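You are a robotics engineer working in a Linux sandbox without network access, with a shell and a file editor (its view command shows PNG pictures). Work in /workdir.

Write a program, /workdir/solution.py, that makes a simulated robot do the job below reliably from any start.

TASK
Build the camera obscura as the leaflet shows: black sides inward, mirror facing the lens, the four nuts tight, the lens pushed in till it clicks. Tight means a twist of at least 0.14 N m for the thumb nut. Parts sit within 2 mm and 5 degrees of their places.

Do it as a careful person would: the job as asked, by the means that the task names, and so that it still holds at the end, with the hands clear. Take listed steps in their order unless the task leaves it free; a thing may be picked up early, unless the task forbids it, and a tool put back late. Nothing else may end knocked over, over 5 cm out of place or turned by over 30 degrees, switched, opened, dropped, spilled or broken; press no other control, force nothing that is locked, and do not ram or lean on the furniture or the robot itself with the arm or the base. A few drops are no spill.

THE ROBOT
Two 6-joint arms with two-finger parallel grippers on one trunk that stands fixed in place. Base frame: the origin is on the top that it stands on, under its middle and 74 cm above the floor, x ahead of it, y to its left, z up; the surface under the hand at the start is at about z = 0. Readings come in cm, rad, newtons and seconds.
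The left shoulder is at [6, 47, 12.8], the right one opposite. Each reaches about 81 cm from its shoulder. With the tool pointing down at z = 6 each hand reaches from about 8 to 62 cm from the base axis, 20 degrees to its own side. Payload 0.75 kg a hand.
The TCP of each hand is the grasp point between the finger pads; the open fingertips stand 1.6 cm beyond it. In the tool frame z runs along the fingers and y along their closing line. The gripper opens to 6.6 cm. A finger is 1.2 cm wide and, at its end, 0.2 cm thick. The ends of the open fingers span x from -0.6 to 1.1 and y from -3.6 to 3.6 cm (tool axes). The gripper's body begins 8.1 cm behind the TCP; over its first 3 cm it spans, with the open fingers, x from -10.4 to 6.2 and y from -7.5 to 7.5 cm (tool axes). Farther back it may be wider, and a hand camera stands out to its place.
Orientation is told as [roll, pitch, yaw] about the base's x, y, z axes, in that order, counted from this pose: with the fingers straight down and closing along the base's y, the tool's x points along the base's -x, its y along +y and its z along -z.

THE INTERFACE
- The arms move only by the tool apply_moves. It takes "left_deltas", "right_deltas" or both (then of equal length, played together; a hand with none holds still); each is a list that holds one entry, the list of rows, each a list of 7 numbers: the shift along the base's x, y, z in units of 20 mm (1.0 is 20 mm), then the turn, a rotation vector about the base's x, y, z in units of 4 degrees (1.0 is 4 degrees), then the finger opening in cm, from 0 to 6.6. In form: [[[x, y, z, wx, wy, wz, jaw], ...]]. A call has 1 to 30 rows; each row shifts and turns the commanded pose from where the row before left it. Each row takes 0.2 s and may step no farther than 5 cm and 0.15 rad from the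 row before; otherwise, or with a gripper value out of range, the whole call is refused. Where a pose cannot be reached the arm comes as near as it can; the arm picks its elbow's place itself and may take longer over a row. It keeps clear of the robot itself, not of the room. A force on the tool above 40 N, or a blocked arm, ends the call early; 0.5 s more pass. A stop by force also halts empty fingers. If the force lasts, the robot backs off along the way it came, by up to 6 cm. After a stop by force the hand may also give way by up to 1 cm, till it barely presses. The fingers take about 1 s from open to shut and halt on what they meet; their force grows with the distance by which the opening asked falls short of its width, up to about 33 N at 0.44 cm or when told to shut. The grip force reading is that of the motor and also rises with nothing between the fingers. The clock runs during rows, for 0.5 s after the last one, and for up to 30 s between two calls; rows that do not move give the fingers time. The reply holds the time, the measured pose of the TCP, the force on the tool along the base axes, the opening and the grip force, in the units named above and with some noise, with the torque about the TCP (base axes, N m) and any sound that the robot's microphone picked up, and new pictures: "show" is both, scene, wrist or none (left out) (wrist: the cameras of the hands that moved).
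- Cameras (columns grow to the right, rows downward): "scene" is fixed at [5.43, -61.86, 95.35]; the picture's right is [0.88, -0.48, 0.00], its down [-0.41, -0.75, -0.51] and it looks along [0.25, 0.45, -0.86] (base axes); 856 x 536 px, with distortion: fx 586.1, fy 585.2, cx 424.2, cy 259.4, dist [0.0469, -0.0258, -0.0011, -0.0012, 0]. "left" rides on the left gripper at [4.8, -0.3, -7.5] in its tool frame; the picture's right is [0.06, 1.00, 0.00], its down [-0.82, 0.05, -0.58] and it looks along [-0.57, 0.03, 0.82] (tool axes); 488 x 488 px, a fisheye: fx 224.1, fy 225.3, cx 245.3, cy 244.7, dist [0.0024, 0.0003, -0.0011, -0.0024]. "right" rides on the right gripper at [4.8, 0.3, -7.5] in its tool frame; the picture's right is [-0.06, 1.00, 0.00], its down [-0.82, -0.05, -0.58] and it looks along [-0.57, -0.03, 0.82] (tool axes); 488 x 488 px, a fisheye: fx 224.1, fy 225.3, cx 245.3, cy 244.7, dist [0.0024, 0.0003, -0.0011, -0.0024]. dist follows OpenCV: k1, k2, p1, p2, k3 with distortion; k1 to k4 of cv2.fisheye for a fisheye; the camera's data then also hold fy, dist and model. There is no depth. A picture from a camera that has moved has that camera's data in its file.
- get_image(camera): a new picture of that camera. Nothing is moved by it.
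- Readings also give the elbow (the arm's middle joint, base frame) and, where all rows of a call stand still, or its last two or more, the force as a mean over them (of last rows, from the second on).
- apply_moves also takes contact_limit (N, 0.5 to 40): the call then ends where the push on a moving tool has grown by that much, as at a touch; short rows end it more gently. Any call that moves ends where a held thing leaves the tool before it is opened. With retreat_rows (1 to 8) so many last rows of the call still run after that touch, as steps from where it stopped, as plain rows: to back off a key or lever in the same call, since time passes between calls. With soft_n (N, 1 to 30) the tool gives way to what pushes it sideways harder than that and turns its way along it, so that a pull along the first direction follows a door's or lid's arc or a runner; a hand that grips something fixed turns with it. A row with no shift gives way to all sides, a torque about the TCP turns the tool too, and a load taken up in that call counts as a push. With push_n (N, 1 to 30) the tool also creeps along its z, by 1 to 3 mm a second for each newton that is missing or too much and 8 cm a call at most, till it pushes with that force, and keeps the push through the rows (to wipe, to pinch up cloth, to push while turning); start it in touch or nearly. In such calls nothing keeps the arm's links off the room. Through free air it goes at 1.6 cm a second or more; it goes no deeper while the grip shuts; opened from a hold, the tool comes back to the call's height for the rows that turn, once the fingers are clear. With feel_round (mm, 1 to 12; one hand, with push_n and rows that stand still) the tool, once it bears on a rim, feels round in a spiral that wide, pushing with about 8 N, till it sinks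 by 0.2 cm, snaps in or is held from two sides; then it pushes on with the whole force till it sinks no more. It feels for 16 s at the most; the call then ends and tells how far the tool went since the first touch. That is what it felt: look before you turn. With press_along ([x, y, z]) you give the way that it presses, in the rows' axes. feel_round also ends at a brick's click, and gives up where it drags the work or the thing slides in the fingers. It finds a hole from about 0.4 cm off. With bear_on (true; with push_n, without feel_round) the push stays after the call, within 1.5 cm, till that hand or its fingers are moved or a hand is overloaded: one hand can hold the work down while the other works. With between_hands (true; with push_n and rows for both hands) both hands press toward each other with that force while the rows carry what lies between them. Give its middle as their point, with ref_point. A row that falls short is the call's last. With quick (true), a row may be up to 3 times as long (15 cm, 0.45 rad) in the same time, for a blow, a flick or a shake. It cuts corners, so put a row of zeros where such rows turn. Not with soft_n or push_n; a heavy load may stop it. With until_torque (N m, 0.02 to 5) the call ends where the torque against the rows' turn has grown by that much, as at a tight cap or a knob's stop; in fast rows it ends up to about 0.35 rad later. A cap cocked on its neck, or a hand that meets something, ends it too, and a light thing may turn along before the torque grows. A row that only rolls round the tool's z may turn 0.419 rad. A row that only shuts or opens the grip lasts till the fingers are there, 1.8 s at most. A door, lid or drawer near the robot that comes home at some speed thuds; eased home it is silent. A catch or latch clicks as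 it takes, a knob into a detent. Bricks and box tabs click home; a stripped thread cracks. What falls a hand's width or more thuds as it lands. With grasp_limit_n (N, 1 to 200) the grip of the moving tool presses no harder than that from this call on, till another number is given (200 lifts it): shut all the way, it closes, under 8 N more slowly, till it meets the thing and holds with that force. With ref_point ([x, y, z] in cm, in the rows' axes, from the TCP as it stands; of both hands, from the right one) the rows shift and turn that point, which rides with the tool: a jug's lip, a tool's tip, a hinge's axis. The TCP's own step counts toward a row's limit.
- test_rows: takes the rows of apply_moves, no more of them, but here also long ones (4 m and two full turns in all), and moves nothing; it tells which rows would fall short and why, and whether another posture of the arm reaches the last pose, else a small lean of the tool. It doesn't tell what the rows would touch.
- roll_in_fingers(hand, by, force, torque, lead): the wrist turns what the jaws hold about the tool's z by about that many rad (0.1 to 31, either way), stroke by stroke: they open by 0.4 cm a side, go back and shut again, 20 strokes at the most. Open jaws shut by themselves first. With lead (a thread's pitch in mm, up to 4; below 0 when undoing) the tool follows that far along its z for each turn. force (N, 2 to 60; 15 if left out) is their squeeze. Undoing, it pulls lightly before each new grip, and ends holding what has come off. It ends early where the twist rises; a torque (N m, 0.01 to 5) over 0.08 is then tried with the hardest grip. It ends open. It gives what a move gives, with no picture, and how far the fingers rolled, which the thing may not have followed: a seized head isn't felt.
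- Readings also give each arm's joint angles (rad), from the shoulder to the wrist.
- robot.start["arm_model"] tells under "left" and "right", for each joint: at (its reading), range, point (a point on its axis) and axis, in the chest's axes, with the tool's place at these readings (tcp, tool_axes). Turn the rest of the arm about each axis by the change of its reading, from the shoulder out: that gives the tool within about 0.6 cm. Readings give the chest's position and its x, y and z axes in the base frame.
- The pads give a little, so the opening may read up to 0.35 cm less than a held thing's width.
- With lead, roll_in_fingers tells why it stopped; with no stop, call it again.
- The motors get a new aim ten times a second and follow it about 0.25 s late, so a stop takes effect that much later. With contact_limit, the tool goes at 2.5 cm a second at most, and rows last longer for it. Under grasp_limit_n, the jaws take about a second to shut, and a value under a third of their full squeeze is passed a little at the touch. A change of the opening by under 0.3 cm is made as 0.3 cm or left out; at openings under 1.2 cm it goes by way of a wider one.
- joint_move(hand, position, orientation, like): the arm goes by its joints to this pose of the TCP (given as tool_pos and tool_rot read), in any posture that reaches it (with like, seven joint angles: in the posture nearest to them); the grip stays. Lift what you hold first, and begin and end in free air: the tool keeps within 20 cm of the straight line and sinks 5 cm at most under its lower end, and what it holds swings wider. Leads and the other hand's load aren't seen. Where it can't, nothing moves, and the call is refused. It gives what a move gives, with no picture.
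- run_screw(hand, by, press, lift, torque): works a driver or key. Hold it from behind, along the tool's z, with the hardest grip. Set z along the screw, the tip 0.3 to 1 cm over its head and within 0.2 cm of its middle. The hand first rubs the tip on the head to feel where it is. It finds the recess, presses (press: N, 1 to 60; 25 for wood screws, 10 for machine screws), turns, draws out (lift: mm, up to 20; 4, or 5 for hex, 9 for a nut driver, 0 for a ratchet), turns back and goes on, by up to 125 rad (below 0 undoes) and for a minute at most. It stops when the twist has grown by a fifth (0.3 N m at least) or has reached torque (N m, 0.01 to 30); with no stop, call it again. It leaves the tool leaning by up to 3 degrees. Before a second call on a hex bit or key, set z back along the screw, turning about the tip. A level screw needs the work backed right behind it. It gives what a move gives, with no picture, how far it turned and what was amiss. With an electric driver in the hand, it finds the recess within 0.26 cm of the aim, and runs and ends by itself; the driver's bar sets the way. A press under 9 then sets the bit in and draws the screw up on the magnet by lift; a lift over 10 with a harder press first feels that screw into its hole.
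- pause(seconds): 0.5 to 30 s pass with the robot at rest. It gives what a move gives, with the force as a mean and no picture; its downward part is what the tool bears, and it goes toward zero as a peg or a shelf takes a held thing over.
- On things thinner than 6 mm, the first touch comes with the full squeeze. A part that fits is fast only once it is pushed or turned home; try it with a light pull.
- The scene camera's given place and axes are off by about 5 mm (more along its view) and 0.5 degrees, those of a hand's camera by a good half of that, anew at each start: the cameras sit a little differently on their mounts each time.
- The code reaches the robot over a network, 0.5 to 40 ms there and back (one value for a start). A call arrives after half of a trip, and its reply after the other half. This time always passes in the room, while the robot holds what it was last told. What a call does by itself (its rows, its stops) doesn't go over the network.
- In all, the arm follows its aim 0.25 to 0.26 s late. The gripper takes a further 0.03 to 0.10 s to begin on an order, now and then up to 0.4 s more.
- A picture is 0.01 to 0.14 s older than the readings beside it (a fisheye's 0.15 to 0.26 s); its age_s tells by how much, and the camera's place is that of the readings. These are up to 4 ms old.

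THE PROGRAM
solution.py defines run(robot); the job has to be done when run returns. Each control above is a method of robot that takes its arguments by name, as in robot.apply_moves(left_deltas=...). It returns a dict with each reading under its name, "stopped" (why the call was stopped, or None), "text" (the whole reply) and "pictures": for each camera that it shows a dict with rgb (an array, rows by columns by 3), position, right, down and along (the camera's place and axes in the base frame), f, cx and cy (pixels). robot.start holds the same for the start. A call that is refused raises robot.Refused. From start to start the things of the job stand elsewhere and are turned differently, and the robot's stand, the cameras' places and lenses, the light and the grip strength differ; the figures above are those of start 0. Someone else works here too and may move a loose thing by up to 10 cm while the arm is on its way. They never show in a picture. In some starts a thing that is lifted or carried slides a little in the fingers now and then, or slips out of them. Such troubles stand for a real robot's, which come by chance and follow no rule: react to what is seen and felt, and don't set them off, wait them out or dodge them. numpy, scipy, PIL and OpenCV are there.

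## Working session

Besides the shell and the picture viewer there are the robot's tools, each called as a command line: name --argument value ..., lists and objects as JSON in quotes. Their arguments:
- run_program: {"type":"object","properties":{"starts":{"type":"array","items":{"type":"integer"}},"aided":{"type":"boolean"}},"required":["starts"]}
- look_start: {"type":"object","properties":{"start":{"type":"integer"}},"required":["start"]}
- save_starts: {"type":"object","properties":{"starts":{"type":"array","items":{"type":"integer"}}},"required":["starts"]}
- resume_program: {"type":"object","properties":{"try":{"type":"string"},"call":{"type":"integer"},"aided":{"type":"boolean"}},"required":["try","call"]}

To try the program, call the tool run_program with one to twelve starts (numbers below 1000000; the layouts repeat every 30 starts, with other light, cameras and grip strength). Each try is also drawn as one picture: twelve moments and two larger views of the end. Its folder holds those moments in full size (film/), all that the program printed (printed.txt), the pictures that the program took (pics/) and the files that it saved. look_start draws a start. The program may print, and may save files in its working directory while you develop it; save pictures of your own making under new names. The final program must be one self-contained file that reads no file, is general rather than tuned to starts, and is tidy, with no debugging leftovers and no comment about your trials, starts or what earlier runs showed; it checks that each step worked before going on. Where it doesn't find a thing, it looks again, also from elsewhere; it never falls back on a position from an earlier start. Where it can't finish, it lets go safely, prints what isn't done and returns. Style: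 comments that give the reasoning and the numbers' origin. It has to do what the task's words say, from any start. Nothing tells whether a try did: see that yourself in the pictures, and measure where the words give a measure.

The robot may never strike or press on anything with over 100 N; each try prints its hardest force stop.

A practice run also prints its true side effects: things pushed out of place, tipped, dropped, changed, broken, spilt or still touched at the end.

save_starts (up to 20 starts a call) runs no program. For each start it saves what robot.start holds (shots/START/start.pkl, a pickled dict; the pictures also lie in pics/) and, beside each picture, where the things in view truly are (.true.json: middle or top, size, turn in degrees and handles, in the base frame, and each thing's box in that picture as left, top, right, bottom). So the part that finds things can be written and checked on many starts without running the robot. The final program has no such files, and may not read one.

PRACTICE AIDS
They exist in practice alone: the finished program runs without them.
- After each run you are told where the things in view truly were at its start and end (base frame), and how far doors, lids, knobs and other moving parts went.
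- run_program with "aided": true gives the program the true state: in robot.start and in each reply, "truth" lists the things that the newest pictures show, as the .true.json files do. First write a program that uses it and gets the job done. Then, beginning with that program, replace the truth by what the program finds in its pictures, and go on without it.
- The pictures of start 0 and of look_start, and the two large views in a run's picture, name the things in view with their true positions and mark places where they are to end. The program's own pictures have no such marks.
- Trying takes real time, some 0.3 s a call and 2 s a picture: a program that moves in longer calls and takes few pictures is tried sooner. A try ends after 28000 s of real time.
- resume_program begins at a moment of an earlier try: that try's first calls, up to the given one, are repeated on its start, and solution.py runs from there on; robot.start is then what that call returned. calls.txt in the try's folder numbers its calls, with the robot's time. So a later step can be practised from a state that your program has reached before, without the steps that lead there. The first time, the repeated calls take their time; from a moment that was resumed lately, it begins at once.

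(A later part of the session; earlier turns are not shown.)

```bash
cd /workdir; cat src/j_job.py; cat dev/stub_main.py
```

```text
from i_hand import *

# ---------------------------------------------------------------- sliding the base

# The base is too heavy to lift, but it slides when it is held by the mirror's brass frame.
BY_THE_FRAME = [pinch(WINDOW, 0, FLOOR + .06, yaw) for yaw in (0, 90, 180, 270)]
FRAME_WIDTH = 6.1
BULK = Shape(box(9.5, 6.4, (0, 14), ANY))  # the finished build
USUAL_RELAYS = 5  # of posts and nuts, which the rough cost of a site leaves out


def remoteness(frames, T):
    """How far the ends of the base lie in each of these frames from where they do at T."""
    return np.max([norm(frames[:, :2] @ [x, 0, 0, 1] - T[:2] @ [x, 0, 0, 1]) for x in (-9, 9)], 0)


class Slider(Hands):
    """The arms reach a seat steadily only within some 50 cm of a shoulder, so the base is first slid to where they do."""

    def crowding(self, frames, tool, need):
        """What it costs that the palm comes nearer than that to the mast or the leaflet."""
        palms = frames[:, :3, :3] @ at(tool, (0, 0, -12)) + frames[:, :3, 3]
        tall = [thing for thing in self.things + self.fixed if thing.shape in (POLE, LEAFLET)]
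        return sum((np.maximum(0, need - thing.shape.distance(at(inv(thing.T), palms))) / 1.5) ** 2 for thing in tall)

    def seat_costs(self, frames, seat, holds, walls):
        """For each of these frames of the base: how awkward that seat is to fill with the best of these holds, clear of those walls."""
        options, costs, away = {}, np.full(len(frames), 30.), frames[:, :3, :3] @ seat.out * (seat.depth + 1)
        for (arm, grasp, cost), T in itertools.product(sorted(holds, key=lambda hold: hold[2]), seat.frames):
            tool = T @ grasp
            wrist, (blades, palm) = (arm, *(at(tool, (0, 0, -HAND)) / 2).round()), hand_parts(tool, HANDLING[seat.name].loose)
            if wrist not in options and awkwardness(np.pi, np.arccos(np.clip(-seat.out @ tool[:3, 2], -1, 1)), seat) < np.inf:
                if lowest(palm) > 1 and clearance([palm], walls, 1) > .6 and clearance([blades], walls, 1) > .1:
                    options[wrist] = arm, tool, cost
        for arm, tool, cost in options.values():
            rough = cost + rough_costs(arm, frames, tool, away, seat)
            some = rough < costs
            costs[some] = np.minimum(costs[some], rough[some] + self.crowding(frames[some], tool, 12 if seat.name == "nut" else 10))
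        return costs

    def site_costs(self, frames):
        """For each of these frames of the base: about how awkward the whole job is there."""
        total, walls = 0, [Thing(BASE, EYE)]
        for step in STEPS:
            name, handling = step[0].name, HANDLING[step[0].name]
            # Only panels have to go straight from their stands to their seats; all else can be put down on the way.
            relayed = [(arm, grasp, cost + RELAY + 1) for arm in self.arms for grasp, cost in handling.grasps if KINDS[name].stand is not STAND]
            if len(step) == 4:
                total += sum(self.seat_costs(frames, seat, relayed, walls) - RELAY - 1 for seat in step)
            else:
                holds = [relayed + self.holds(part, self.starts(part, part.T), handling.opening) for part in self.parts(name)]
                total += np.min([sum(self.seat_costs(frames, *pair, walls) for pair in zip(step, order)) for order in itertools.permutations(holds)], 0)
            walls += [Thing(KINDS[name].shape, seat.frames[0]) for seat in step]
        return total

    def loose_parts(self):
        return [part for part in self.parts() if part is not self.base and not part.kind.stand]

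    def slides(self):
        """The frames to which the base can slide in steps of 1 cm or 10 degrees, the toll for each, and a function that
        gives the way to one of them. A loose part in the way costs about as much as 12 cm."""
        def room(things):
            points = np.vstack([at(thing.T, thing.shape.skin) for thing in things])
            points = np.unique(np.round(points[(points[:, 2] < 12) & (norm(points[:, :2] - self.base.T[:2, 3]) < 38), :2] * 2) / 2, axis=0)
            return np.concatenate([norm(np.maximum(np.abs((points - places[:, None]) @ about(2, yaw)[:2, :2]) - BASE.high[:2], 0)).min(1, initial=9) for yaw in yaws])

        def way_to(end):
            return [frames[end]] if end == start else way_to(before[end]) + [frames[end]]

        steps, yaws = np.arange(-20., 21), yaw_of(self.base.T) + np.arange(36) * 10 * DEG
        places = self.base.T[:2, 3] + np.stack(np.meshgrid(steps, steps), -1).reshape(-1, 2)
        frames = np.repeat([about(2, yaw) for yaw in yaws], len(places), 0)
        frames[:, :2, 3] = np.tile(places, (36, 1))
        start, cells = len(places) // 2, np.arange(len(frames)).reshape(36, len(steps), len(steps))
        loose = self.loose_parts()
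        hard = room([thing for thing in self.things + self.fixed if thing not in loose + [self.base]])
        stretch = np.min([rough_costs(arm, frames, BY_THE_FRAME[0], (0, 0, 1.2)) for arm in self.arms], 0)
        free = (hard >= min(1.2, hard[start] - .01)) & (stretch < 3) & (self.crowding(frames, BY_THE_FRAME[0], 9) < 1)
        toll = np.where(free, 1 + np.maximum(0, 2.5 - hard) + sum(2 * ramp(room([part]), 2.5, 1.2) for part in loose), np.inf)
        toll[start] = 1
        pairs = [(cells, np.roll(cells, 1, 0), 1.5), (cells[:, 1:], cells[:, :-1], 1), (cells[..., 1:], cells[..., :-1], 1),
                 (cells[:, 1:, 1:], cells[:, :-1, :-1], 1.4), (cells[:, 1:, :-1], cells[:, :-1, 1:], 1.4)]
        a, b, length = np.concatenate([[a.ravel(), b.ravel(), length * (toll[a] + toll[b]).ravel() / 2] for a, b, length in pairs], 1)
        some = length < np.inf
        graph = csr_matrix((length[some], (a[some].astype(int), b[some].astype(int))), (len(frames),) * 2)
        far, before = dijkstra(graph, False, start, return_predecessors=True)
        return frames, far, way_to

    def clearing(self, way):
        """A loose part that lies in this way or that the build would hem in at its end, and the carry that takes it aside.

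        None if all is clear; a carry without an arm if a part in the way cannot be taken.
        """
        swept, bulk, stuck = [Thing(BASE, T) for T in way[1:]], Thing(BULK, way[-1]), None
        for part in self.loose_parts():
            in_way = clearance([part], swept, 1) < min(1, clearance([part], [self.base], 1) - .05)
            if in_way or part.name != "post" and clearance([part], [bulk], 4) < 4:
                goals = self.imagined(way[-1]).goals(next(step for step in STEPS if step[0].name == part.name))
                carry = self.relay(part, goals, swept[::2] + [bulk])
                if carry.arm:
                    return part, carry
                stuck = (part, carry) if in_way else stuck
        return stuck

    def imagined(self, T):
        """A copy of all this to plan in, with the base at T."""
        twin, twins = copy.copy(self), {thing: copy.copy(thing) for thing in self.things}
        twin.things, twin.base, twin.arms = list(twins.values()), twins[self.base], [copy.copy(arm) for arm in self.arms]
        twin.base.T, twin.built, (twin.left, twin.right) = T, [twin.base], twin.arms
        return twin

    def rehearse(self, way, limit):
        """What the whole job costs if the base goes this way, planned carry by carry; it is given up beyond that limit."""
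        twin, total = self.imagined(self.base.T), 0
        while total < limit and (choice := twin.clearing(way)):
            part, carry = choice
            if not carry.arm:
                return np.inf
            part.become(carry.goal.kind, carry.goal.T)
            total += RELAY
            self.told.append("clear " + part.name[:4])  # dev
        twin.base.T = way[-1]
        for step in STEPS:
            seats = list(step)
            while seats and total < limit:
                part, (cost, arm, grasp, _, goal) = twin.next_carry(seats)
                part.become(goal.kind or KINDS[part.name], goal.T)
                total += cost if goal.seat else RELAY
                self.told.append(part.name[:2].replace("le", "LE" if part.name == "lens" else "le") + ":" + arm.name[0] + ("%.0f/%.0f/%.0f" % (cost, np.arccos(-(goal.T @ grasp)[2, 2]) / DEG, (arm.angles(shift(*goal.away) @ goal.T @ grasp)[2] - STRAIGHT) / DEG) if goal.seat else "*"))  # dev
                if goal.seat:
                    twin.built.append(part)
                    seats.remove(goal.seat)
        if total < limit:  # the lens needs the other hand to hold the build
            arm.q = arm.angles(goal.T @ grasp)
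            total += 15 * (not twin.footholds(twin.other(arm)))
            self.told.append("hold %d" % len(twin.footholds(twin.other(arm))))  # dev
        return total

    def choose_site(self):
        """Rehearses the job at the likeliest sites. What it costs there beyond the usual is held against their neighbours too."""
        frames, far, way_to = self.slides()
        costs, best = np.full(len(frames), np.inf), (np.inf, self.base.T)
        costs[far < 70] = self.site_costs(frames[far < 70]) + .2 * far[far < 70] + 2 * (far[far < 70] > 0)
        for _ in range(10):
            site = costs.argmin()
            if costs[site] + USUAL_RELAYS * RELAY > best[0] - 2:
                break
            self.told = []  # dev
            try:
                cost = .2 * far[site] + 2 * (far[site] > 0) + self.rehearse(way_to(site), min(best[0], 99))
            except Stuck:
                cost = np.inf
            self.tried("site (%.0f %.0f %.0f) far %.0f rough %.0f exact %.0f" % (*frames[site][:2, 3], yaw_of(frames[site]) / DEG, far[site], costs[site], cost), cost < best[0])  # dev
            best = cheapest(best, (cost, frames[site]))
            costs += np.clip(cost - costs[site] - USUAL_RELAYS * RELAY, 3, 20) * np.exp(-(remoteness(frames, frames[site]) / 5) ** 2)
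        return best[1]

    def leg(self, arm, grasp, way):
        """As many of the first steps of this way as the arm can drag the base through, and their strain."""
        steps, total, last = [], 0, None
        for T in way[:11]:
            q = arm.angles(shift(z=1.2) @ T @ grasp)
            if strain(q) == np.inf or last is not None and abs(q[5] - last[5]) > 1:
                break
            if clearance(hand_parts(T @ grasp, OPEN), [thing for thing in self.things + self.fixed if thing is not self.base], 1) < .8:
                break
            steps, total, last = steps + [T], total + strain(q), q
        return steps, total

    def see_base(self, arm, reaches):
        frames = [self.base.T @ about(2, angle * DEG) for angle in ((0,) if reaches is CLOSE else (0, 7, -7))]
        view = self.snap(arm)
        if self.best_fit([view], self.base, frames, NEARBY, reaches) < .35:
            raise Lost(self.base)

    def drag(self, way):
        """Slides the base along the first stretch of that way."""
        arm, grasp, steps, _ = min(((arm, grasp, *self.leg(arm, grasp, way)) for arm in self.arms for grasp in BY_THE_FRAME),
                                   key=lambda choice: choice[3] / 10 - len(choice[2]))
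        if len(steps) < 2:
            return False
        self.park(self.other(arm))
        arm.jaw = OPEN
        above = raised(arm.angles(self.base.T @ grasp), 11)
        self.travel(arm, above, still=1)
        self.see_base(arm, FAR_OFF)
        self.settle(arm, shift(z=3) @ self.base.T @ grasp, .15)
        self.see_base(arm, CLOSE)
        tool = self.base.T @ grasp
        self.settle(arm, shift(z=.1) @ tool, .1, PADS, 4)
        self.glide(arm, shift(z=-.25) @ tool, .2, free=False)
        self.grip(arm, 0)
        if abs(arm.gap - FRAME_WIDTH) < .25:
            # Pulling up by 0.5 cm takes some weight off the table; with more, the pads slip off the low frame.
            hold, tools = inv(arm.pose()) @ self.base.T, [tool] + [shift(z=.5) @ T @ grasp for T in steps]
            path = [arm.angles(moved(A, offset(A, B) * k / 4)) for A, B in zip(tools, tools[1:]) for k in (1, 2, 3, 4)]
            held, lead = self.follow({arm: np.array(path)}, free=False), np.zeros(6)
            for _ in range(2 * held):  # the soft arm trails its aim by a centimetre or two
                lead = lead + offset(arm.pose(), tools[-1]) * [1, 1, 0, 0, 0, 1]
                q = arm.angles(moved(tools[-1], lead))
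                if norm(offset(arm.pose(), tools[-1])[:2]) > .3 and norm(lead[:2]) < 4 and q is not None:
                    self.send({arm: np.linspace(arm.aim, q, 6)[1:]}, 1)
            self.tell("dragged", arm, steps[-1] @ grasp)  # dev
            T = arm.pose() @ hold
            self.base.T = flat(*(T @ shift(WINDOW, 0, FLOOR))[:2, 3], yaw_of(T)) @ shift(-WINDOW)
            q = arm.angles(self.base.T @ grasp)
            self.send({arm: np.linspace(arm.aim, q, 4)[1:]}, 1)
        t = self.truth("base", self.base.middle)  # dev
        self.say("drag", arm.name[0], len(steps), "gap", arm.gap, "want", offset(way[0], steps[-1])[[0, 1, 5]] * [1, 1, 57], "miss", t and np.r_[t["centre"][:2] - steps[-1][:2, 3], wrap(t["yaw"] * DEG - yaw_of(steps[-1])) * 57].round(1))  # dev
        self.grip(arm, OPEN)
        self.glide(arm, shift(z=4) @ self.base.T @ grasp)
        self.glide(arm, arm.pose(raised(arm.q, 7)))
        self.see_base(arm, FAR_OFF)
        return True

    def advance(self, site):
        """Takes one thing out of the base's way to that site, or drags it a stretch. True once it is as near as it gets."""
        frames, far, way_to = self.slides()
        way = way_to(np.argmin(far + 10 * remoteness(frames, site)) if remoteness(self.base.T[None], site) > 1.8 else far.argmin())
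        choice = self.clearing(way)
        if choice and choice[1].arm:
            self.carry_out(*choice)
            return False
        return bool(choice) or not self.drag(way)


# ---------------------------------------------------------------- the job


class Job(Slider):
    def __init__(self, robot):
        super().__init__(robot)
        self.open_seats = [seat for step in STEPS for seat in step]

    def clear_hands(self):
        """Puts back what a hand still holds, and draws the hands out from among the parts."""
        for arm in self.arms:
            if arm.load:
                self.set_down(arm, arm.load.home)
            if arm.pose()[2, 3] < ROD_TOP + 4 and self.room(arm, arm.q) < 2:
                self.withdraw(arm, arm.jaw if arm.jaw > 0 else min(arm.gap + 1, OPEN))

    def sits_in(self, part, seat):
        """Whether a lost part is seen in that seat, or on its rim."""
        T = seat.frames[0]
        views = self.look_round(at(self.base.T @ T, part.shape.middle), 20, (-70, 30))
        if views:
            self.refit(views, Group(*self.built), NEARBY, FAR_OFF)
        frames = [self.base.T @ shift(*seat.out * height) @ T for height in (0, .4, seat.depth)]
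        return views and self.best_fit(views, part, frames, ASTRAY, CLOSE) > .55

    def recover(self, part, seats):
        """Finds a part again that has been moved or has fallen. Gives the seat if it turns out to be home in one of these."""
        self.say("LOST", part.name, part.middle.round())  # dev
        last = part.T
        gone = [thing for thing in self.things if thing is part or thing.name == "stand" and norm(thing.T[:2, 3] - last[:2, 3]) < 1.5]
        self.things = [thing for thing in self.things if thing not in gone]
        for arm in self.arms:
            arm.jaw = OPEN if self.room(arm, arm.q) > 3 else arm.jaw
        for seat in seats:
            if norm((self.base.T @ seat.frames[0] - last)[:2, 3]) < 3 and self.sits_in(part, seat):
                self.things.append(part)
                part.become(KINDS[part.name], part.T)
                return self.finish(part, seat)
        self.floor = ROD_TOP
        self.seek(self.look_round(at(last, part.shape.middle) * [1, 1, 0], 28, (-100, -20, 60)))
        if part is self.base:
            self.base = self.parts("base")[0]
            self.built = [self.base]
        return None

    def finish(self, part, seat):
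        """Gives the seat if the part that sits in it is home, or is a nut that can be run down from there."""
        T = seat.frames[0]
        if seat.name == "nut":
            _, arm, grasp, _, goal = self.plan(part, self.base.T @ T, self.goals([seat]))
            if not arm:
                raise Stuck("a nut is out of reach on its rod")
            self.park(self.other(arm))
            arm.jaw = HANDLING["nut"].loose
            self.travel(arm, within_reach(arm, shift(z=3) @ goal.T @ grasp))
            self.things.remove(part)
            arm.load, arm.hold = part, inv(grasp)
            Screwing(self, arm, seat, T, 0).run_down()
            self.let_go(arm, seat, T)
        home = (inv(self.base.T) @ part.T - T)[:3, 3] @ seat.out < .2
        return self.secure(part, seat, T) if seat.name == "nut" or home and seat.name != "lens" else None

    def persist(self, action, seats=(), times=12):
        """Repeats the action till it gives a result, and mends in between what has gone wrong."""
        lost, self.grudges = None, collections.Counter()
        for _ in range(times):
            try:
                self.clear_hands()
                result, lost = self.recover(lost, seats) if lost else action(), None
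                if result:
                    return result
            except Trouble as trouble:
                self.say("TROUBLE", trouble)  # dev
                lost = getattr(trouble, "part", lost)
        raise Stuck("too many setbacks")

    def build(self):
        self.seek(self.find_base(), calibrate=True)
        self.built = [self.base]
        self.keep("survey")  # dev
        site = self.choose_site()
        self.persist(lambda: self.advance(site), times=24)
        for step in STEPS:
            while seats := [seat for seat in step if seat in self.open_seats]:
                self.open_seats.remove(self.persist(lambda: self.carry_out(*self.next_carry(seats)), seats))
            self.keep("step%d" % STEPS.index(step))  # dev

    def rest(self):
        """Leaves both hands empty and clear of everything, as far as they can get there."""
        for action in (self.clear_hands, *[functools.partial(self.park, arm) for arm in self.arms]):
            try:
                action()
            except Trouble as trouble:
                print("While clearing the hands:", trouble)


def run(robot):
    job = Job(robot)
    try:
        job.build()
        print("The camera obscura is built.")
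    except (Stuck, Trouble, robot.Refused) as reason:
        print("Stopped:", reason, "- not fitted:", ", ".join(seat.name for seat in job.open_seats))
    job.rest()
import os; os.environ['OPENBLAS_NUM_THREADS']='1'
import sys; sys.path.insert(0,'/workdir/dev')
from harness import *
from j_job import *
class J(Job,Debug): pass
@quiet
def run(robot):
    job=J(Counting(robot))
    try:
        job.build(); say('BUILT',job.reply['clock'])
    except (Stuck,Trouble,robot.Refused) as reason:
        print(traceback.format_exc()); save(job,'fail'); say('STOPPED',reason,len(job.open_seats),job.reply['clock'])
    job.rest()
```

```bash
cd /workdir; cat dev/harness.py; cat dev/dbg.py; ls runs/062_start41 | head -50; wc runs/062_*/log.txt
```

```text
"""Development only: runs the steps, counts calls, pickles the state after each step."""
import sys,os,time,pickle,traceback,glob
sys.path.insert(0,'/workdir/src'); sys.setrecursionlimit(10000)
import numpy as np
np.set_printoptions(precision=2,suppress=True,linewidth=200)
class Counting:
    def __init__(s,robot,n=0): s.r=robot; s.n=n; s.start=robot.start; s.Refused=robot.Refused; s.log=[]
    def __getattr__(s,k):
        f=getattr(s.r,k)
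        def g(**a):
            r=f(**a); s.n+=1
            return r
        return g
def save(job,name):
    r=job.robot; d=dict(job.__dict__,robot=None,views=None,judged=None)
    pickle.dump((r.n,d),open(f'{name}.pkl','wb'))
    print(f'[{name}] call {r.n} t={job.reply["clock"]:.0f} cpu={time.process_time():.0f}',flush=True)
def load(path,robot=None,cls=None):
    n,job=pickle.load(open(path,'rb'))
    if cls: d=job if isinstance(job,dict) else job.__dict__; job=cls.__new__(cls); job.__dict__.update(d)
    if robot: job.robot=Counting(robot,n)
    import e_find
    for t in job.things+[a.load for a in job.arms if a.load]:
        if t.name in e_find.KINDS: t.shape=t.kind.shape
    return job
def start_no(): return int(os.getcwd().split('start')[-1].split('_')[0])
import copyreg,e_find
def _kind(name,n=0): return ([e_find.KINDS[name]]+e_find.TIPPED[name])[n]
copyreg.pickle(e_find.Kind,lambda k:(_kind,(k.name,([e_find.KINDS[k.name]]+e_find.TIPPED[k.name]).index(k))))
def _shape(name):
    import c_shapes; return getattr(c_shapes,name)
_NAMES={id(v):k for k,v in vars(e_find).items() if isinstance(v,e_find.Shape)}
copyreg.pickle(e_find.Shape,lambda s:(_shape,(_NAMES[id(s)],)) if id(s) in _NAMES else (e_find.Shape,tuple(s.solids)))
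class Debug:
    """mixed into the job while developing"""
    def record(s,tag,views,**more):
        d=dict(s.__dict__,robot=None,views=None,judged=None,reply=dict(s.reply,pictures=None))
        pickle.dump((d,views,more),open(f'rec_{s.robot.n:04d}_{tag}.pkl','wb'))
    def truth(s,name,near):
        t=s.reply.get('truth') or []
        t=t['things'] if isinstance(t,dict) else t
        c=[x for x in t if name.split()[-1] in x['name']]
        return min(c,key=lambda x:np.linalg.norm(np.array(x['centre'])-near)) if c else None
    def check(s,part,T,size,off):
        t=s.truth(part.name,part.middle); b=s.truth('base',s.base.middle); tz='?'
        if t: tz='%.1f t%s'%(t['centre'][2]-(T[2,3]+part.shape.middle[2]),t['tilt'])
        say(' ?%.2f'%size,(off[:3]*10).round().astype(int),(off[3:]*57.3).round().astype(int),tz)
    def keep(s,name): save(s,name)
    def say(s,*a): say(*a,'#%d'%s.robot.n)
    def tell(s,tag,arm,tool=None,point=None):
        from a_geo import offset,DEG,at,inv,frame
        r=s.reply; m=''
        if tool is not None:
            p=arm.hold[:3,3] if arm.load else (0,0,1)
            B=s.base.T[:3,:3] if arm.load else np.eye(3)
            m='off mm %s deg %s'%(np.round((at(arm.pose(),p)-at(tool,p))@B*10,1),np.round(offset(tool,arm.pose())[3:]@B/DEG,1))
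        print(f'   {s.robot.n:3d} {tag} {m} Fz {r[arm.name+"_wrist_force"][2]} gap {arm.gap}',flush=True)
    def show(s,tag,views,things,six=None):
        import dv,u,cv2
        from a_geo import DEG
        print(f'   {s.robot.n:3d} {tag}','' if six is None else 'mm %s deg %s'%(np.round(six[:3]*10,1),np.round(six[3:]/DEG,1)),flush=True)
        for view in views:
            others=[t for t in s.things+[a.load for a in s.arms] if t and t not in things]
            im=dv.overlay(view,things,others,size=390); cv2.putText(im,f'{s.robot.n} {tag}',(3,14),0,.5,(255,0,255),1)
            k=len(glob.glob('dbg_*.png')); u.save(f'dbg_{k:03d}_{s.robot.n}.png',im)

def quiet(f):
    """prints go to log.txt; only say() reaches the tool's reply"""
    def run(robot):
        import cv2; cv2.setNumThreads(1)
        out=sys.stdout; sys.stdout=open('log.txt','w',buffering=1)
        try: f(robot)
        except Exception as e:
            print(traceback.format_exc()); print(traceback.format_exc()[-200:],file=out)
            tb=e.__traceback__; job=None
            while tb:
                x=tb.tb_frame.f_locals.get('self'); job=x if 'arms' in getattr(x,'__dict__',()) else job; tb=tb.tb_next
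            if job: save(job,'fail')
        finally:
            sys.stdout=out
            print('\n'.join(SAID)[-200:])
    return run
SAID=[]
def say(*a): t=' '.join(map(str,a)); SAID.append(t); print(t)

def load_rec(path,robot=None,cls=None):
    """job, views from a record"""
    path=glob.glob('/workdir/runs/'+path)[0]
    d,views,more=pickle.load(open(path,'rb'))
    job=cls.__new__(cls); job.__dict__.update(d); job.more=more
    n=int(path.split('rec_')[-1].split('_')[0])
    if robot: job.robot=Counting(robot,n)
    else: job.robot=type('R',(),dict(n=n))()
    return job,views
def seat_of(job,arm):
    from h_plan import STEPS; from a_geo import norm,offset
    T=arm.pose()@arm.hold
    return min(((s,F) for st in STEPS for s in st if s.name==arm.load.name for F in s.frames),key=lambda p:norm(offset(job.base.T@p[1],T)*[1,1,0,3,3,3]))
def _tried(s,text,best): print(text,' '.join(s.told))
Debug.tried=_tried
"""python dbg.py RUNDIR first last [per row]: montage of debug overlays by call number"""
import sys,glob,cv2,u,numpy as np
d=sorted(glob.glob('/workdir/runs/'+sys.argv[1]+'*'),key=len)[0]; a,b=int(sys.argv[2]),int(sys.argv[3]); n=int(sys.argv[4]) if len(sys.argv)>4 else 4
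fs=[f for f in sorted(glob.glob(d+'/dbg_*.png')) if a<=int(f[:-4].split('_')[-1])<=b]
cv2.imwrite('/workdir/a.png',u.grid([cv2.imread(f) for f in fs[:16]],n)); print(len(fs))
calls.txt
dbg_000_24.png
dbg_001_27.png
dbg_002_38.png
dbg_003_40.png
dbg_004_42.png
dbg_005_44.png
dbg_006_49.png
dbg_007_49.png
dbg_008_49.png
dbg_009_49.png
dbg_010_51.png
dbg_011_51.png
dbg_012_51.png
dbg_013_51.png
dbg_014_55.png
dbg_015_55.png
dbg_016_55.png
dbg_017_55.png
dbg_018_59.png
dbg_019_59.png
dbg_020_59.png
dbg_021_59.png
dbg_022_59.png
dbg_023_59.png
dbg_024_66.png
dbg_025_66.png
dbg_026_66.png
dbg_027_66.png
dbg_028_70.png
dbg_029_70.png
dbg_030_70.png
dbg_031_70.png
dbg_032_74.png
dbg_033_74.png
dbg_034_74.png
dbg_035_74.png
dbg_036_78.png
dbg_037_78.png
dbg_038_78.png
dbg_039_78.png
dbg_040_78.png
dbg_041_78.png
dbg_042_85.png
dbg_043_85.png
dbg_044_85.png
dbg_045_85.png
dbg_046_89.png
dbg_047_89.png
dbg_048_89.png
    87    842   4673 runs/062_start30/log.txt
   636   8735  42943 runs/062_start35/log.txt
   218   3451  17199 runs/062_start36/log.txt
   718  10398  49947 runs/062_start39/log.txt
   128   1676   8799 runs/062_start41/log.txt
   727  10271  49478 runs/062_start45/log.txt
   313   3928  18938 runs/062_start47/log.txt
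   814  12232  59481 runs/062_start48/log.txt
   693   9921  47740 runs/062_start50/log.txt
   689   9777  46791 runs/062_start51/log.txt
   155   2734  14046 runs/062_start53/log.txt
   697   9667  46230 runs/062_start58/log.txt
  5875  83632 406265 total
```

```bash
cd /workdir; cut -c1-200 runs/062_start41/log.txt | head -150
```

```text
seek 0 30 missing [] []
[survey] call 22 t=96 cpu=56
site (20 3 -19) far 8 rough 11 exact 24 mi:r0/0/56 po:l0/0/83 po:l0/0/57 po:l1/0/57 po:r2/30/91 si:l0/0/73 si:l0/15/61 en:l1/15/58 le:l1/15/56 to:r0/15/60 nu:r1/0/59 nu:l1/0/86 nu:r1/0/62 nu:l* nu:l1/
    24 base 0.83 0.83 0.83 mm [-0.2  1.3 -0.1] deg [-0.  0. -0.]
    27 base 0.67 mm [ 0.2 -0.1  0.5] deg [-0.  0. -0.]
    33 dragged off mm [1.4 0.9 2.1] deg [ 0.8 -0.5  0.1] Fz -1.9 gap 6.09
drag l 8 gap 6.09 want [-6.   -1.   -9.95] miss [ 0.3 -0.  -0. ] #34
    38 base 0.85 0.85 0.85 mm [ 1.6 -1.   0.1] deg [ 0.   0.  -0.2]
  take mirror block right cost 0.1 lean 0 
    40 mirror 0.74 mm [-0.7  0.  -0.3] deg [-0.   0.   0.1]
   bare 0.60 of 654
    42 mirror 0.83 mm [0.  0.1 0.1] deg [-0. -0.  0.]
   bare 0.48 of 961
    44 mirror 0.59 mm [ 0.  -0.6  0.8] deg [-0.  -0.   0.2]
   bare 0.27 of 1385
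    44 at grasp off mm [-0.1  0.8 -1.4] deg [-0.1  0.1  0.1] Fz 0.2 gap 6.6
    45 shut off mm [-0.   1.  -1.5] deg [-0.   0.1 -0. ] Fz 2.9 gap 5.3
    49 build 0.64 mm [-0.2 -2.5  0.4] deg [0.  0.  0.1]
    49 load 2.01 mm [  7.2  -2.5 -12.7] deg [ -3.9 -11.4  -0. ]
    51 build 0.58 mm [-0.2  0.  -0.2] deg [ 0.  -0.  -0.2]
    51 load 1.87 mm [  4.6  -1.6 -12.3] deg [ -3.9 -11.4  -0. ]
    55 build 0.52 mm [-0.2  0.4  0.3] deg [ 0.   0.  -0.2]
    55 load 1.75 mm [  3.2  -1.1 -11.4] deg [ -4.  -11.3  -0. ]
    59 build 0.48 0.48 mm [ 0.6 -0.2  0.7] deg [0.  0.  0.2]
    59 build 0.48 mm [ 2.7 -1.5  2.6] deg [0.  0.1 0.9]
    59 load 1.99 mm [16.3 -5.7 -3.2] deg [ -4.  -11.3  -0. ]
    60    hover h 2.28 [-1.  -2.8  0.  -1.2  0.6 -0. ]  Fz 15.8 gap 5.3
    61    hover h 2.30 [-1.1 -2.7  0.  -1.2  0.7 -0.1]  Fz 31.7 gap 5.3
   stop: stopped in row 1 (right hand): the force on the tool passed its limit at 43 N (the readings are from after the stop); the commanded pose is now the measured one []
    62    hover h 2.30 [-1.8 -0.4  0.  -0.8  1.  -0.7]  Fz -0.1 gap 5.3
    63    hover h 2.18 [-3.  -0.   0.  -0.7  0.7 -0.6]  Fz 12.9 gap 5.3
    64   gate 0.4 feel h 2.26 off mm [-4.6  3.9  0. ] deg [ 1.   1.4 -1. ] Fz 22.9 gap 5.3
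mirr r 50 False  2.26 h 2.26 #64
    66 build 0.62 mm [ 4.2 -4.5 -2.3] deg [ 0.  -0.   1.1]
    66 load 1.79 mm [-13.2   4.1   6.4] deg [ 3.5 11.5  0. ]
    70 build 0.55 mm [ 0.1 -0.3 -0.4] deg [0.  0.  0.2]
    70 load 1.43 mm [-4.4  1.3  8.8] deg [ 3. 10.  0.]
    74 build 0.52 mm [ 0.1 -0.3 -0. ] deg [0.  0.  0.2]
    74 load 1.58 mm [ 8.1 -2.3 -7.3] deg [ -3.3 -11.5  -0. ]
    78 build 0.47 0.46 mm [ 1.6 -0.7 -0.1] deg [0.  0.1 0.2]
    78 build 0.47 mm [ 3.9 -1.8  3.2] deg [0.  0.1 1.2]
    78 load 1.97 mm [16.3 -4.8 -3.2] deg [ -3.4 -11.5  -0. ]
    79    hover h 2.24 [ 4.  -1.8 -0.  -1.6  0.1 -1.1]  Fz 24.6 gap 5.3
    80    hover h 2.22 [-2.5 -1.2 -0.  -1.6  0.8 -0.7]  Fz 31.2 gap 5.3
   stop: stopped in row 1 (right hand): the force on the tool passed its limit at 47 N (the readings are from after the stop); the commanded pose is now the measured one []
    81    hover h 2.24 [-7.  -0.6 -0.  -1.6  1.  -0.1]  Fz -1.2 gap 5.3
    82    hover h 2.27 [-6.8  0.2 -0.  -1.2  1.2 -0.7]  Fz 12.8 gap 5.3
    83   gate 0.4 feel h 2.34 off mm [-7.1  2.4 -0. ] deg [ 0.7  1.3 -0.4] Fz 19.5 gap 5.3
mirr r 51 False  2.34 h 2.34 #83
    85 build 0.61 mm [ 0.2 -1.  -2.4] deg [ 0.  -0.   0.3]
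    85 load 1.82 mm [-14.9   4.1   5.2] deg [ 2.8 10.1 -0. ]
    89 build 0.57 mm [-0.2 -0.7 -0.5] deg [-0.  -0.   0.6]
    89 load 1.24 mm [-10.    2.7   3.6] deg [2.  7.2 0. ]
    93 build 0.54 mm [ 0.1 -0.3  0.1] deg [0.  0.  0.2]
    93 load 1.96 mm [16.7 -4.3 -2.7] deg [ -3.  -11.6   0. ]
   stop: stopped in row 1 (right hand): the force on the tool passed its limit at 52 N (the readings are from after the stop); the commanded pose is now the measured one []
    97 build 0.60 mm [ 0.   0.4 -0.1] deg [ 0.  -0.  -0.2]
    97 load 2.00 mm [-15.2   4.    7.4] deg [ 3.1 11.6  0. ]
    98    hover h 2.13 [-4.5 -0.5  0.   0.2  0.1  1.3]  Fz 2.5 gap 5.3
    99    hover h 2.04 [-3.9  0.7  0.  -0.2  0.2 -0.5]  Fz 17.1 gap 5.3
   100    hover h 2.00 [-4.6 -0.6  0.  -1.   0.7 -0.2]  Fz 15.2 gap 5.3
   101    hover h 1.94 [-5.8 -0.1  0.  -0.9  0.9 -0.6]  Fz 30.9 gap 5.3
   stop: stopped in row 21 (right hand): the force on the tool passed its limit at 45 N (the readings are from after the stop); the commanded pose is now the measured one []
   102   gate 0.4 feel h 1.52 off mm [-11.2   2.7   0. ] deg [ 0.3  1.6 -0.1] Fz 0.8 gap 5.3
mirr r 33 False  1.52 h 1.52 #102
   104 build 0.59 mm [ 0.5 -0.6  0.3] deg [ 0.  -0.   0.5]
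   104 load 1.37 mm [11.6 -3.  -2.3] deg [-1.9 -7.3  0. ]
   108 build 0.60 mm [-0.2 -0.6 -0.5] deg [-0.  -0.   0.1]
   108 load 1.51 mm [-12.7   3.    4. ] deg [ 2.1  8.8 -0. ]
   112 build 0.53 mm [ 1.6 -0.9  0.6] deg [0.  0.  0.6]
   112 load 1.86 mm [15.2 -3.7 -3.4] deg [ -2.8 -11.7   0. ]
   116 build 0.59 0.60 mm [ 2.7 -0.5  0.6] deg [ 0.   0.  -0.1]
   116 build 0.59 mm [ 3.8 -2.4  0.7] deg [0.  0.  0.9]
   116 load 2.08 mm [-16.    3.7   7.8] deg [ 2.7 11.7 -0. ]
   117    hover h 1.38 [ 2.2  4.1  0.   0.8 -0.7 -1.2]  Fz 17.6 gap 5.3
   118    hover h 1.24 [ 2.   4.2  0.   0.5 -0.6 -0.9]  Fz 24.8 gap 5.3
   119    hover h 1.31 [-0.9  3.6  0.   0.2  0.3 -0.8]  Fz 28.1 gap 5.3
   120    hover h 1.25 [-2.3  3.5  0.   0.1  0.3 -0.7]  Fz 33.0 gap 5.3
   stop: stopped in row 6 (right hand): the force on the tool passed its limit at 42 N (the readings are from after the stop); the commanded pose is now the measured one []
   121   gate 0.4 feel h 1.24 off mm [-8.7  4.7  0. ] deg [0.6 0.3 0.2] Fz 2.7 gap 5.3
mirr r 31 False  1.24 h 1.24 #121
   123 build 0.60 mm [ 1.7 -0.8 -0.5] deg [-0.   0.   0.7]
   123 load 2.05 mm [16.6 -3.9 -4.4] deg [ -2.8 -11.7   0. ]
   127 build 0.62 mm [ 0.5 -1.1 -0.7] deg [-0.  -0.   0.5]
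   127 load 1.87 mm [-14.7   2.8   6.6] deg [ 2.3 11.8 -0. ]
   131 build 0.35 0.53 mm [12.7 -2.4  0.5] deg [-0.   0.  -0.3]
   131 build 0.53 mm [13.2 -4.1  0.3] deg [-0.   0.  -0.4]
   131 load 1.85 mm [15.5 -3.3 -2.8] deg [ -2.5 -11.7   0. ]
   135 build 0.49 0.49 mm [ 0.3 -0.1  0.4] deg [0.  0.  0.3]
   135 build 0.49 mm [ 2.4 -2.   4. ] deg [0.  0.1 1.9]
   135 load 2.01 mm [16.9 -3.7 -3.3] deg [ -2.6 -11.7   0. ]
   stop: stopped in row 2 (right hand): the force on the tool passed its limit at 40 N (the readings are from after the stop); the commanded pose is now the measured one []
   136    hover h 2.60 [-3.4  1.7  0.  -1.1  1.  -0.8]  Fz 4.3 gap 5.3
   137    hover h 2.59 [-3.1  2.2  0.  -0.9  0.9 -1.4]  Fz 15.9 gap 5.3
   138    hover h 2.59 [-3.1  1.7  0.  -0.8  0.8 -1.1]  Fz 21.0 gap 5.3
   stop: stopped in row 1 (right hand): the force on the tool passed its limit at 40 N (the readings are from after the stop); the commanded pose is now the measured one []
   139    hover h 2.60 [-3.1  1.4  0.  -0.8  0.8 -1. ]  Fz 1.4 gap 5.3
   140   gate 0.4 feel h 2.50 off mm [-8.1  4.2  0. ] deg [ 0.9  1.3 -0.5] Fz 14.3 gap 5.3
mirr r 56 False  2.50 h 2.50 #140
TROUBLE the mirror block does not go into its seat #141
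   stop: None ["right hand out of reach, approached as far as the arm can: row 1 (row 1: the arm would meet the robot's body; short by 0.4 cm and 0.017 rad)"]
   stop: None ["right hand out of reach, approached as far as the arm can: row 1 (row 1: the arm would meet the robot's body; short by 2.0 cm and 0.035 rad)"]
  take mirror block right cost 0.4 lean 15 
   154 mirror 0.08 mm [3.2 1.2 0.2] deg [-0.  -0.  -6.2]
   154 mirror 0.08 0.06 mm [ 0.7  0.4 -0. ] deg [-0.  -0.  -2.4]
   bare 0.55 of 1143
TROUBLE the mirror block is lost #154
LOST mirror block [ 18. -29.   3.] #154
seek 0 3 missing [] []
Traceback (most recent call last):
  File "solution.py", line 10, in run
    job.build(); say('BUILT',job.reply['clock'])
    ~~~~~~~~~^^
  File "/workdir/src/j_job.py", line 311, in build
    self.open_seats.remove(self.persist(lambda: self.carry_out(*self.next_carry(seats)), seats))
                           ~~~~~~~~~~~~^^^^^^^^^^^^^^^^^^^^^^^^^^^^^^^^^^^^^^^^^^^^^^^^^^^^^^^^
  File "/workdir/src/j_job.py", line 295, in persist
    result, lost = self.recover(lost, seats) if lost else action(), None
                                                          ~~~~~~^^
  File "/workdir/src/j_job.py", line 311, in <lambda>
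    self.open_seats.remove(self.persist(lambda: self.carry_out(*self.next_carry(seats)), seats))
                                                                ~~~~~~~~~~~~~~~^^^^^^^
  File "/workdir/src/h_plan.py", line 270, in next_carry
    raise Stuck("there is no way to bring the " + seats[0].name + " to its seat")
f_rig.Stuck: there is no way to bring the mirror block to its seat

[fail] call 158 t=342 cpu=113
STOPPED there is no way to bring the mirror block to its seat 17 342.5
```

```bash
cd /workdir; python dev/dbg.py 062_start41 44 55 4; cat src/d_vision.py
```

```text
13
from c_shapes import *

# ---------------------------------------------------------------- pictures


def cast(things, eye, rays):
    """What each ray meets first: its distance, the normal and stuff there, and which thing (-1: the table)."""
    depth, normals = np.full(len(rays), np.inf), np.tile([0, 0, 1.], (len(rays), 1))
    stuff, which = np.full(len(rays), TABLE), np.full(len(rays), -1)
    for number, thing in enumerate(things):
        way = thing.middle - eye
        slack = way @ way - thing.shape.radius ** 2
        some = np.nonzero(rays @ way > np.sqrt(slack))[0] if slack > 0 else np.arange(len(rays))
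        if len(some):
            axes = thing.T[:3, :3]
            local_eye, local_rays = (eye - thing.T[:3, 3]) @ axes, rays[some] @ axes
            for solid in thing.shape.solids:
                distance, normal, kind = solid.hit(local_eye, local_rays)
                nearer = distance < depth[some]
                met = some[nearer]
                depth[met], normals[met], stuff[met], which[met] = distance[nearer], normal[nearer] @ axes.T, kind[nearer], number
    return depth, normals, stuff, which


class View:
    """A hand camera's picture, placed by the arm's readings."""
    RIM = 240  # the fisheye's circle, in pixels

    def __init__(self, arm, picture, robot=()):
        self.arm, self.q, self.gap, self.slack, self.robot = arm, arm.q, arm.gap, np.zeros(6), robot
        self.focal, self.centre = np.array([picture["f"], picture["fy"]]), np.array([picture["cx"], picture["cy"]])
        self.bend, self.rgb = np.r_[picture["dist"][::-1], 1], picture["rgb"]
        # The table is the brightest large thing in sight; all colours are taken relative to it.
        some = self.rgb[:260:4, ::4].reshape(-1, 3).astype(np.float32)
        self.white = np.median(some[some.sum(1) >= np.percentile(some.sum(1), 70)], 0)
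        self.fingers = Shape(*sum(fingers(self.gap), []), RAIL)
        self.place()

    def place(self):
        self.tool = self.arm.pose(self.q)
        self.T = self.tool @ self.arm.mount @ twist(self.slack)
        self.eye, self.hand = self.T[:3, 3], Thing(self.fingers, self.T @ inv(self.arm.mount))

    def pixels(self, points):
        """Of points in the camera's own axes."""
        radius = np.hypot(points[..., 0], points[..., 1]) + 1e-9
        angle = np.arctan2(radius, points[..., 2])
        return points[..., :2] * (angle * np.polyval(self.bend, np.minimum(angle ** 2, 2)) / radius)[..., None] * self.focal + self.centre

    def project(self, points):
        return self.pixels(at(inv(self.T), points))

    def rays(self, pixels):
        plain = (pixels - self.centre) / self.focal
        angle = radius = norm(plain) + 1e-9
        for _ in range(2):
            angle = radius / np.polyval(self.bend, np.minimum(angle ** 2, 2))
        return np.c_[plain * (np.sin(angle) / radius)[:, None], np.cos(angle)] @ self.T[:3, :3].T

    def shows(self, pixels):
        return norm(pixels - 243.5) < self.RIM

    def edges(self, thing, others, step=3.):
        """Points on the thing's visible edges, with the change of colour expected across each."""
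        to_camera = inv(self.T) @ thing.T
        middle = at(to_camera, thing.shape.middle)
        if np.arccos(middle[2] / norm(middle)) - thing.shape.radius / norm(middle) > 1.1:
            return None
        eye = at(inv(thing.T), self.eye)
        lines = np.vstack([solid.outline(eye) for solid in thing.shape.solids])
        ends = self.pixels(at(to_camera, lines))
        points, ways = spread(lines, norm(ends[:, 1] - ends[:, 0]), step)
        pixels = self.pixels(at(to_camera, points))
        points, ways, pixels = [a[self.shows(pixels)] for a in (points, ways, pixels)]
        if len(points) < 8:
            return None
        across = unit(self.pixels(at(to_camera, points + .01 * ways)) - pixels)[:, ::-1] * [-1, 1]
        # Rays half a pixel to either side of each point tell what lies there, a third whether it is hidden.
        sight = at(thing.T, points) - self.eye
        rays = np.vstack([self.rays(pixels - across / 2), self.rays(pixels + across / 2), unit(sight)])
        scene = [thing, *[other for other in others if other is not thing], self.hand, *self.robot]
        depth, normals, stuff, which = [a.reshape(3, len(points), *a.shape[1:]) for a in cast(scene, self.eye, rays)]
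        met = np.minimum(depth, 1e3)[..., None] * rays.reshape(3, -1, 3)
        crease = ((normals[0] * normals[1]).sum(1) < .8) | (np.abs(((met[0] - met[1]) * normals[0]).sum(1)) > .1)
        seen = (depth[2] > norm(sight) - .05) & (which[:2] == 0).any(0) & (crease | (stuff[0] != stuff[1]))
        seen &= ~((which[:2] > 0) & (depth[:2] < norm(sight) - 1)).any(0)
        colour = TINT[stuff] * (.75 + .25 * normals[..., 2:])
        change = (colour[1] - colour[0]) * (stuff[:2] != ANY).all(0)[:, None]
        return Edges(self, thing, points[seen], across[seen], change[seen]) if seen.sum() >= 8 else None


class Edges:
    """Points on a thing's edges in one view, and where the picture really has them."""

    def __init__(self, view, thing, points, across, change):
        self.view, self.thing, self.points, self.across, self.change = view, thing, points, across, change
        self.strong = norm(change) > .2

    def in_camera(self):
        return at(inv(self.view.T) @ self.thing.T, self.points)

    def match(self, reach):
        """Looks across each edge, so many pixels far, for the expected change of colour."""
        pixels, steps = self.view.pixels(self.in_camera()), np.arange(-reach - 1.5, reach + 1.51, .5)
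        line = pixels[:, None] + steps[:, None] * self.across[:, None]
        strip = (line[:, None] + np.array([-1, 0, 1])[:, None, None] * (self.across[:, ::-1] * [1, -1])[:, None, None])
        colours = cv2.remap(self.view.rgb, strip.reshape(len(line), -1, 2).astype(np.float32), None, cv2.INTER_LINEAR)
        glare = colours[..., 0].max(1) > 245  # there a top face may be as bright as the table, or brighter
        colours = colours.reshape(len(line), 3, -1, 3).mean(1) / self.view.white
        slope, steps = colours[:, 3:] - colours[:, :-3], (steps[3:] + steps[:-3]) / 2
        answer = np.where(self.strong[:, None], (slope * unit(self.change)[:, None]).sum(2), norm(slope))
        answer = np.where(glare[:, None], np.maximum(answer, .7 * norm(slope)), answer)
        inner, half = answer[:, 1:-1], np.maximum(np.where(glare, .15, .35) * norm(self.change), .08)
        peaks = (inner >= answer[:, :-2]) & (inner > answer[:, 2:]) & (inner > .03)
        belief = np.where(peaks, inner / (np.abs(inner) + half[:, None]), 0)
        best, rows = (belief * np.exp(-.72 * (steps[1:-1] / reach) ** 2)).argmax(1), np.arange(len(line))
        a, b, c = [answer[rows, best + k] for k in range(3)]
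        self.goal = (pixels * self.across).sum(1) + steps[best + 1] + .25 * (a - c) / np.minimum(a - 2 * b + c, -1e-6)
        self.belief = belief[rows, best]
        self.weight = self.belief * np.where(self.strong, 1, .4)

    def votes(self, frames):
        """For each of these frames of the thing: how many of the points would then lie on an edge of the picture."""
        to_camera = inv(self.view.T) @ frames
        points = self.points @ to_camera[:, :3, :3].transpose(0, 2, 1) + to_camera[:, None, :3, 3]
        pixels = self.view.pixels(points.astype(np.float32)).astype(np.float32)
        colour = cv2.GaussianBlur(self.view.rgb / self.view.white, (0, 0), .9)
        slope = sum(cv2.remap(np.gradient(colour, axis=1 - k), pixels, None, cv2.INTER_LINEAR) * self.across[:, k, None] for k in range(2))
        answer = np.maximum((slope * unit(self.change)).sum(2) * self.strong, .6 * norm(slope))
        return (answer ** 2 / (answer ** 2 + .03 ** 2)).sum(1)

    def misses(self):
        return self.goal - (self.view.pixels(self.in_camera()) * self.across).sum(1)

    def equations(self, scale):
        """Normal equations for a shift and turn of the camera; points far off count little."""
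        points = self.in_camera()
        level = (self.view.pixels(points + 1e-4 * np.r_[np.zeros((1, 3)), np.eye(3)][:, None]) * self.across).sum(2)
        slope, miss = (level[1:] - level[0]).T / 1e-4, self.goal - level[0]
        J = -np.c_[slope, np.cross(points, slope)]
        weighted = J.T * (self.weight / (1 + (miss / scale) ** 2))
        return weighted @ J, weighted @ miss

    def agreement(self):
        """For each point, from 0 to 1: how clearly the picture has an edge just there."""
        return np.minimum(self.belief / .45, 1) * np.exp(-.5 * (self.misses() / .8) ** 2)


def carried(T):
    """Takes a shift and turn in frame T's axes to the axes that T is given in."""
    axes = T[:3, :3]
    return np.block([[axes, np.cross(T[:3, 3], axes.T).T], [np.zeros((3, 3)), axes]])


# How far one picture's camera may lie from where the calibrated arm puts it (cm, rad).
CAMERA_SLACK = np.repeat([.06, .15 * DEG], 3)


def adjust(views, loose, others, reaches, calibrate=False, shaky={}):
    """Moves things till their edges lie on the pictures' edges, searching ever less far.

    loose maps each thing to how far it may shift and turn along the axes of its pivot, shaky does the same for
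    cameras. With calibrate, the arms' errors are found too. Gives the edges as last matched.
    """
    arms = list(dict.fromkeys(view.arm for view in views)) if calibrate else []
    shaky = dict.fromkeys(views, CAMERA_SLACK) if calibrate else shaky
    sizes = {**loose, **dict.fromkeys(arms, ERROR_SIZE), **shaky}
    ends = np.cumsum([len(size) for size in sizes.values()])
    index = {key: np.arange(end - len(sizes[key]), end) for key, end in zip(sizes, ends)}
    stiffness, guess = 1 / np.square(np.concatenate(list(sizes.values()))), {thing: thing.T for thing in loose}
    owner = {member: thing for thing in loose for member in thing.members}
    x = np.concatenate([np.zeros(6 * len(loose)), *[arm.error for arm in arms], *[view.slack for view in shaky]])
    for number, reach in enumerate(reaches):
        if number % 2 == 0:
            found = [view.edges(member, [*owner, *others]) for view in views for member in owner]
            found = [edges for edges in found if edges]
            levers = {view: np.array([untwist(inv(view.tool @ view.arm.mount) @ view.arm.pose(view.q, view.arm.error + nudge)
                                              @ view.arm.mount) for nudge in 1e-5 * np.eye(len(ERROR_SIZE))]).T / 1e-5
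                      for view in views if calibrate}
        for edges in found:
            edges.match(reach)
        for scale in np.maximum(reach * np.array([.6, .3, .15]), .5):
            H, g = np.diag(stiffness), -stiffness * x
            for edges in found:
                view, thing, (A, b) = edges.view, owner[edges.thing], edges.equations(scale)
                M, where = -carried(inv(view.T) @ thing.T @ thing.pivot), index[thing]
                if calibrate:
                    M, where = np.c_[M, levers[view]], np.r_[where, index[view.arm]]
                if view in shaky:
                    M, where = np.c_[M, np.eye(6)], np.r_[where, index[view]]
                H[np.ix_(where, where)] += M.T @ A @ M
                g[where] += M.T @ b
            x = x + np.linalg.solve(H, g)
            for thing in loose:
                thing.put(guess[thing] @ thing.pivot @ twist(x[index[thing]]) @ inv(thing.pivot))
            for arm in arms:
                arm.error = x[index[arm]]
            for view in shaky:
                view.slack = x[index[view]]
                view.place()
    return found


def agreement(found):
    """The share of the clear edges that the pictures confirm."""
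    marks = np.concatenate([[0], *[edges.agreement()[edges.strong] for edges in found]])
    return marks.sum() / (len(marks) + 4)


def centre_camera(arm, views):
    """The camera sits a few millimetres off its given place; the fingers in its pictures tell by how much."""
    corrections = []
    for view in views:
        blades = fingers(view.gap)[0]
        for blade in blades:
            blade.lines = blade.lines[[4, 5, 8, 10]]  # the tip's and the two long edges that are sharp
        model, view.hand = Thing(Shape(*blades), view.tool), Thing(Shape(RAIL), view.tool)
        fit = agreement(adjust([view], {model: np.repeat([.3, .003], 3)}, [], (14, 10, 6, 4, 2, 1.5)))
        corrections.append((fit, untwist(inv(model.T) @ view.tool)))
    best = sorted(corrections, key=lambda pair: -pair[0])[:5]
    arm.mount = twist(np.median([six for _, six in best], 0)) @ arm.mount
    for view in views:
        view.place()
```

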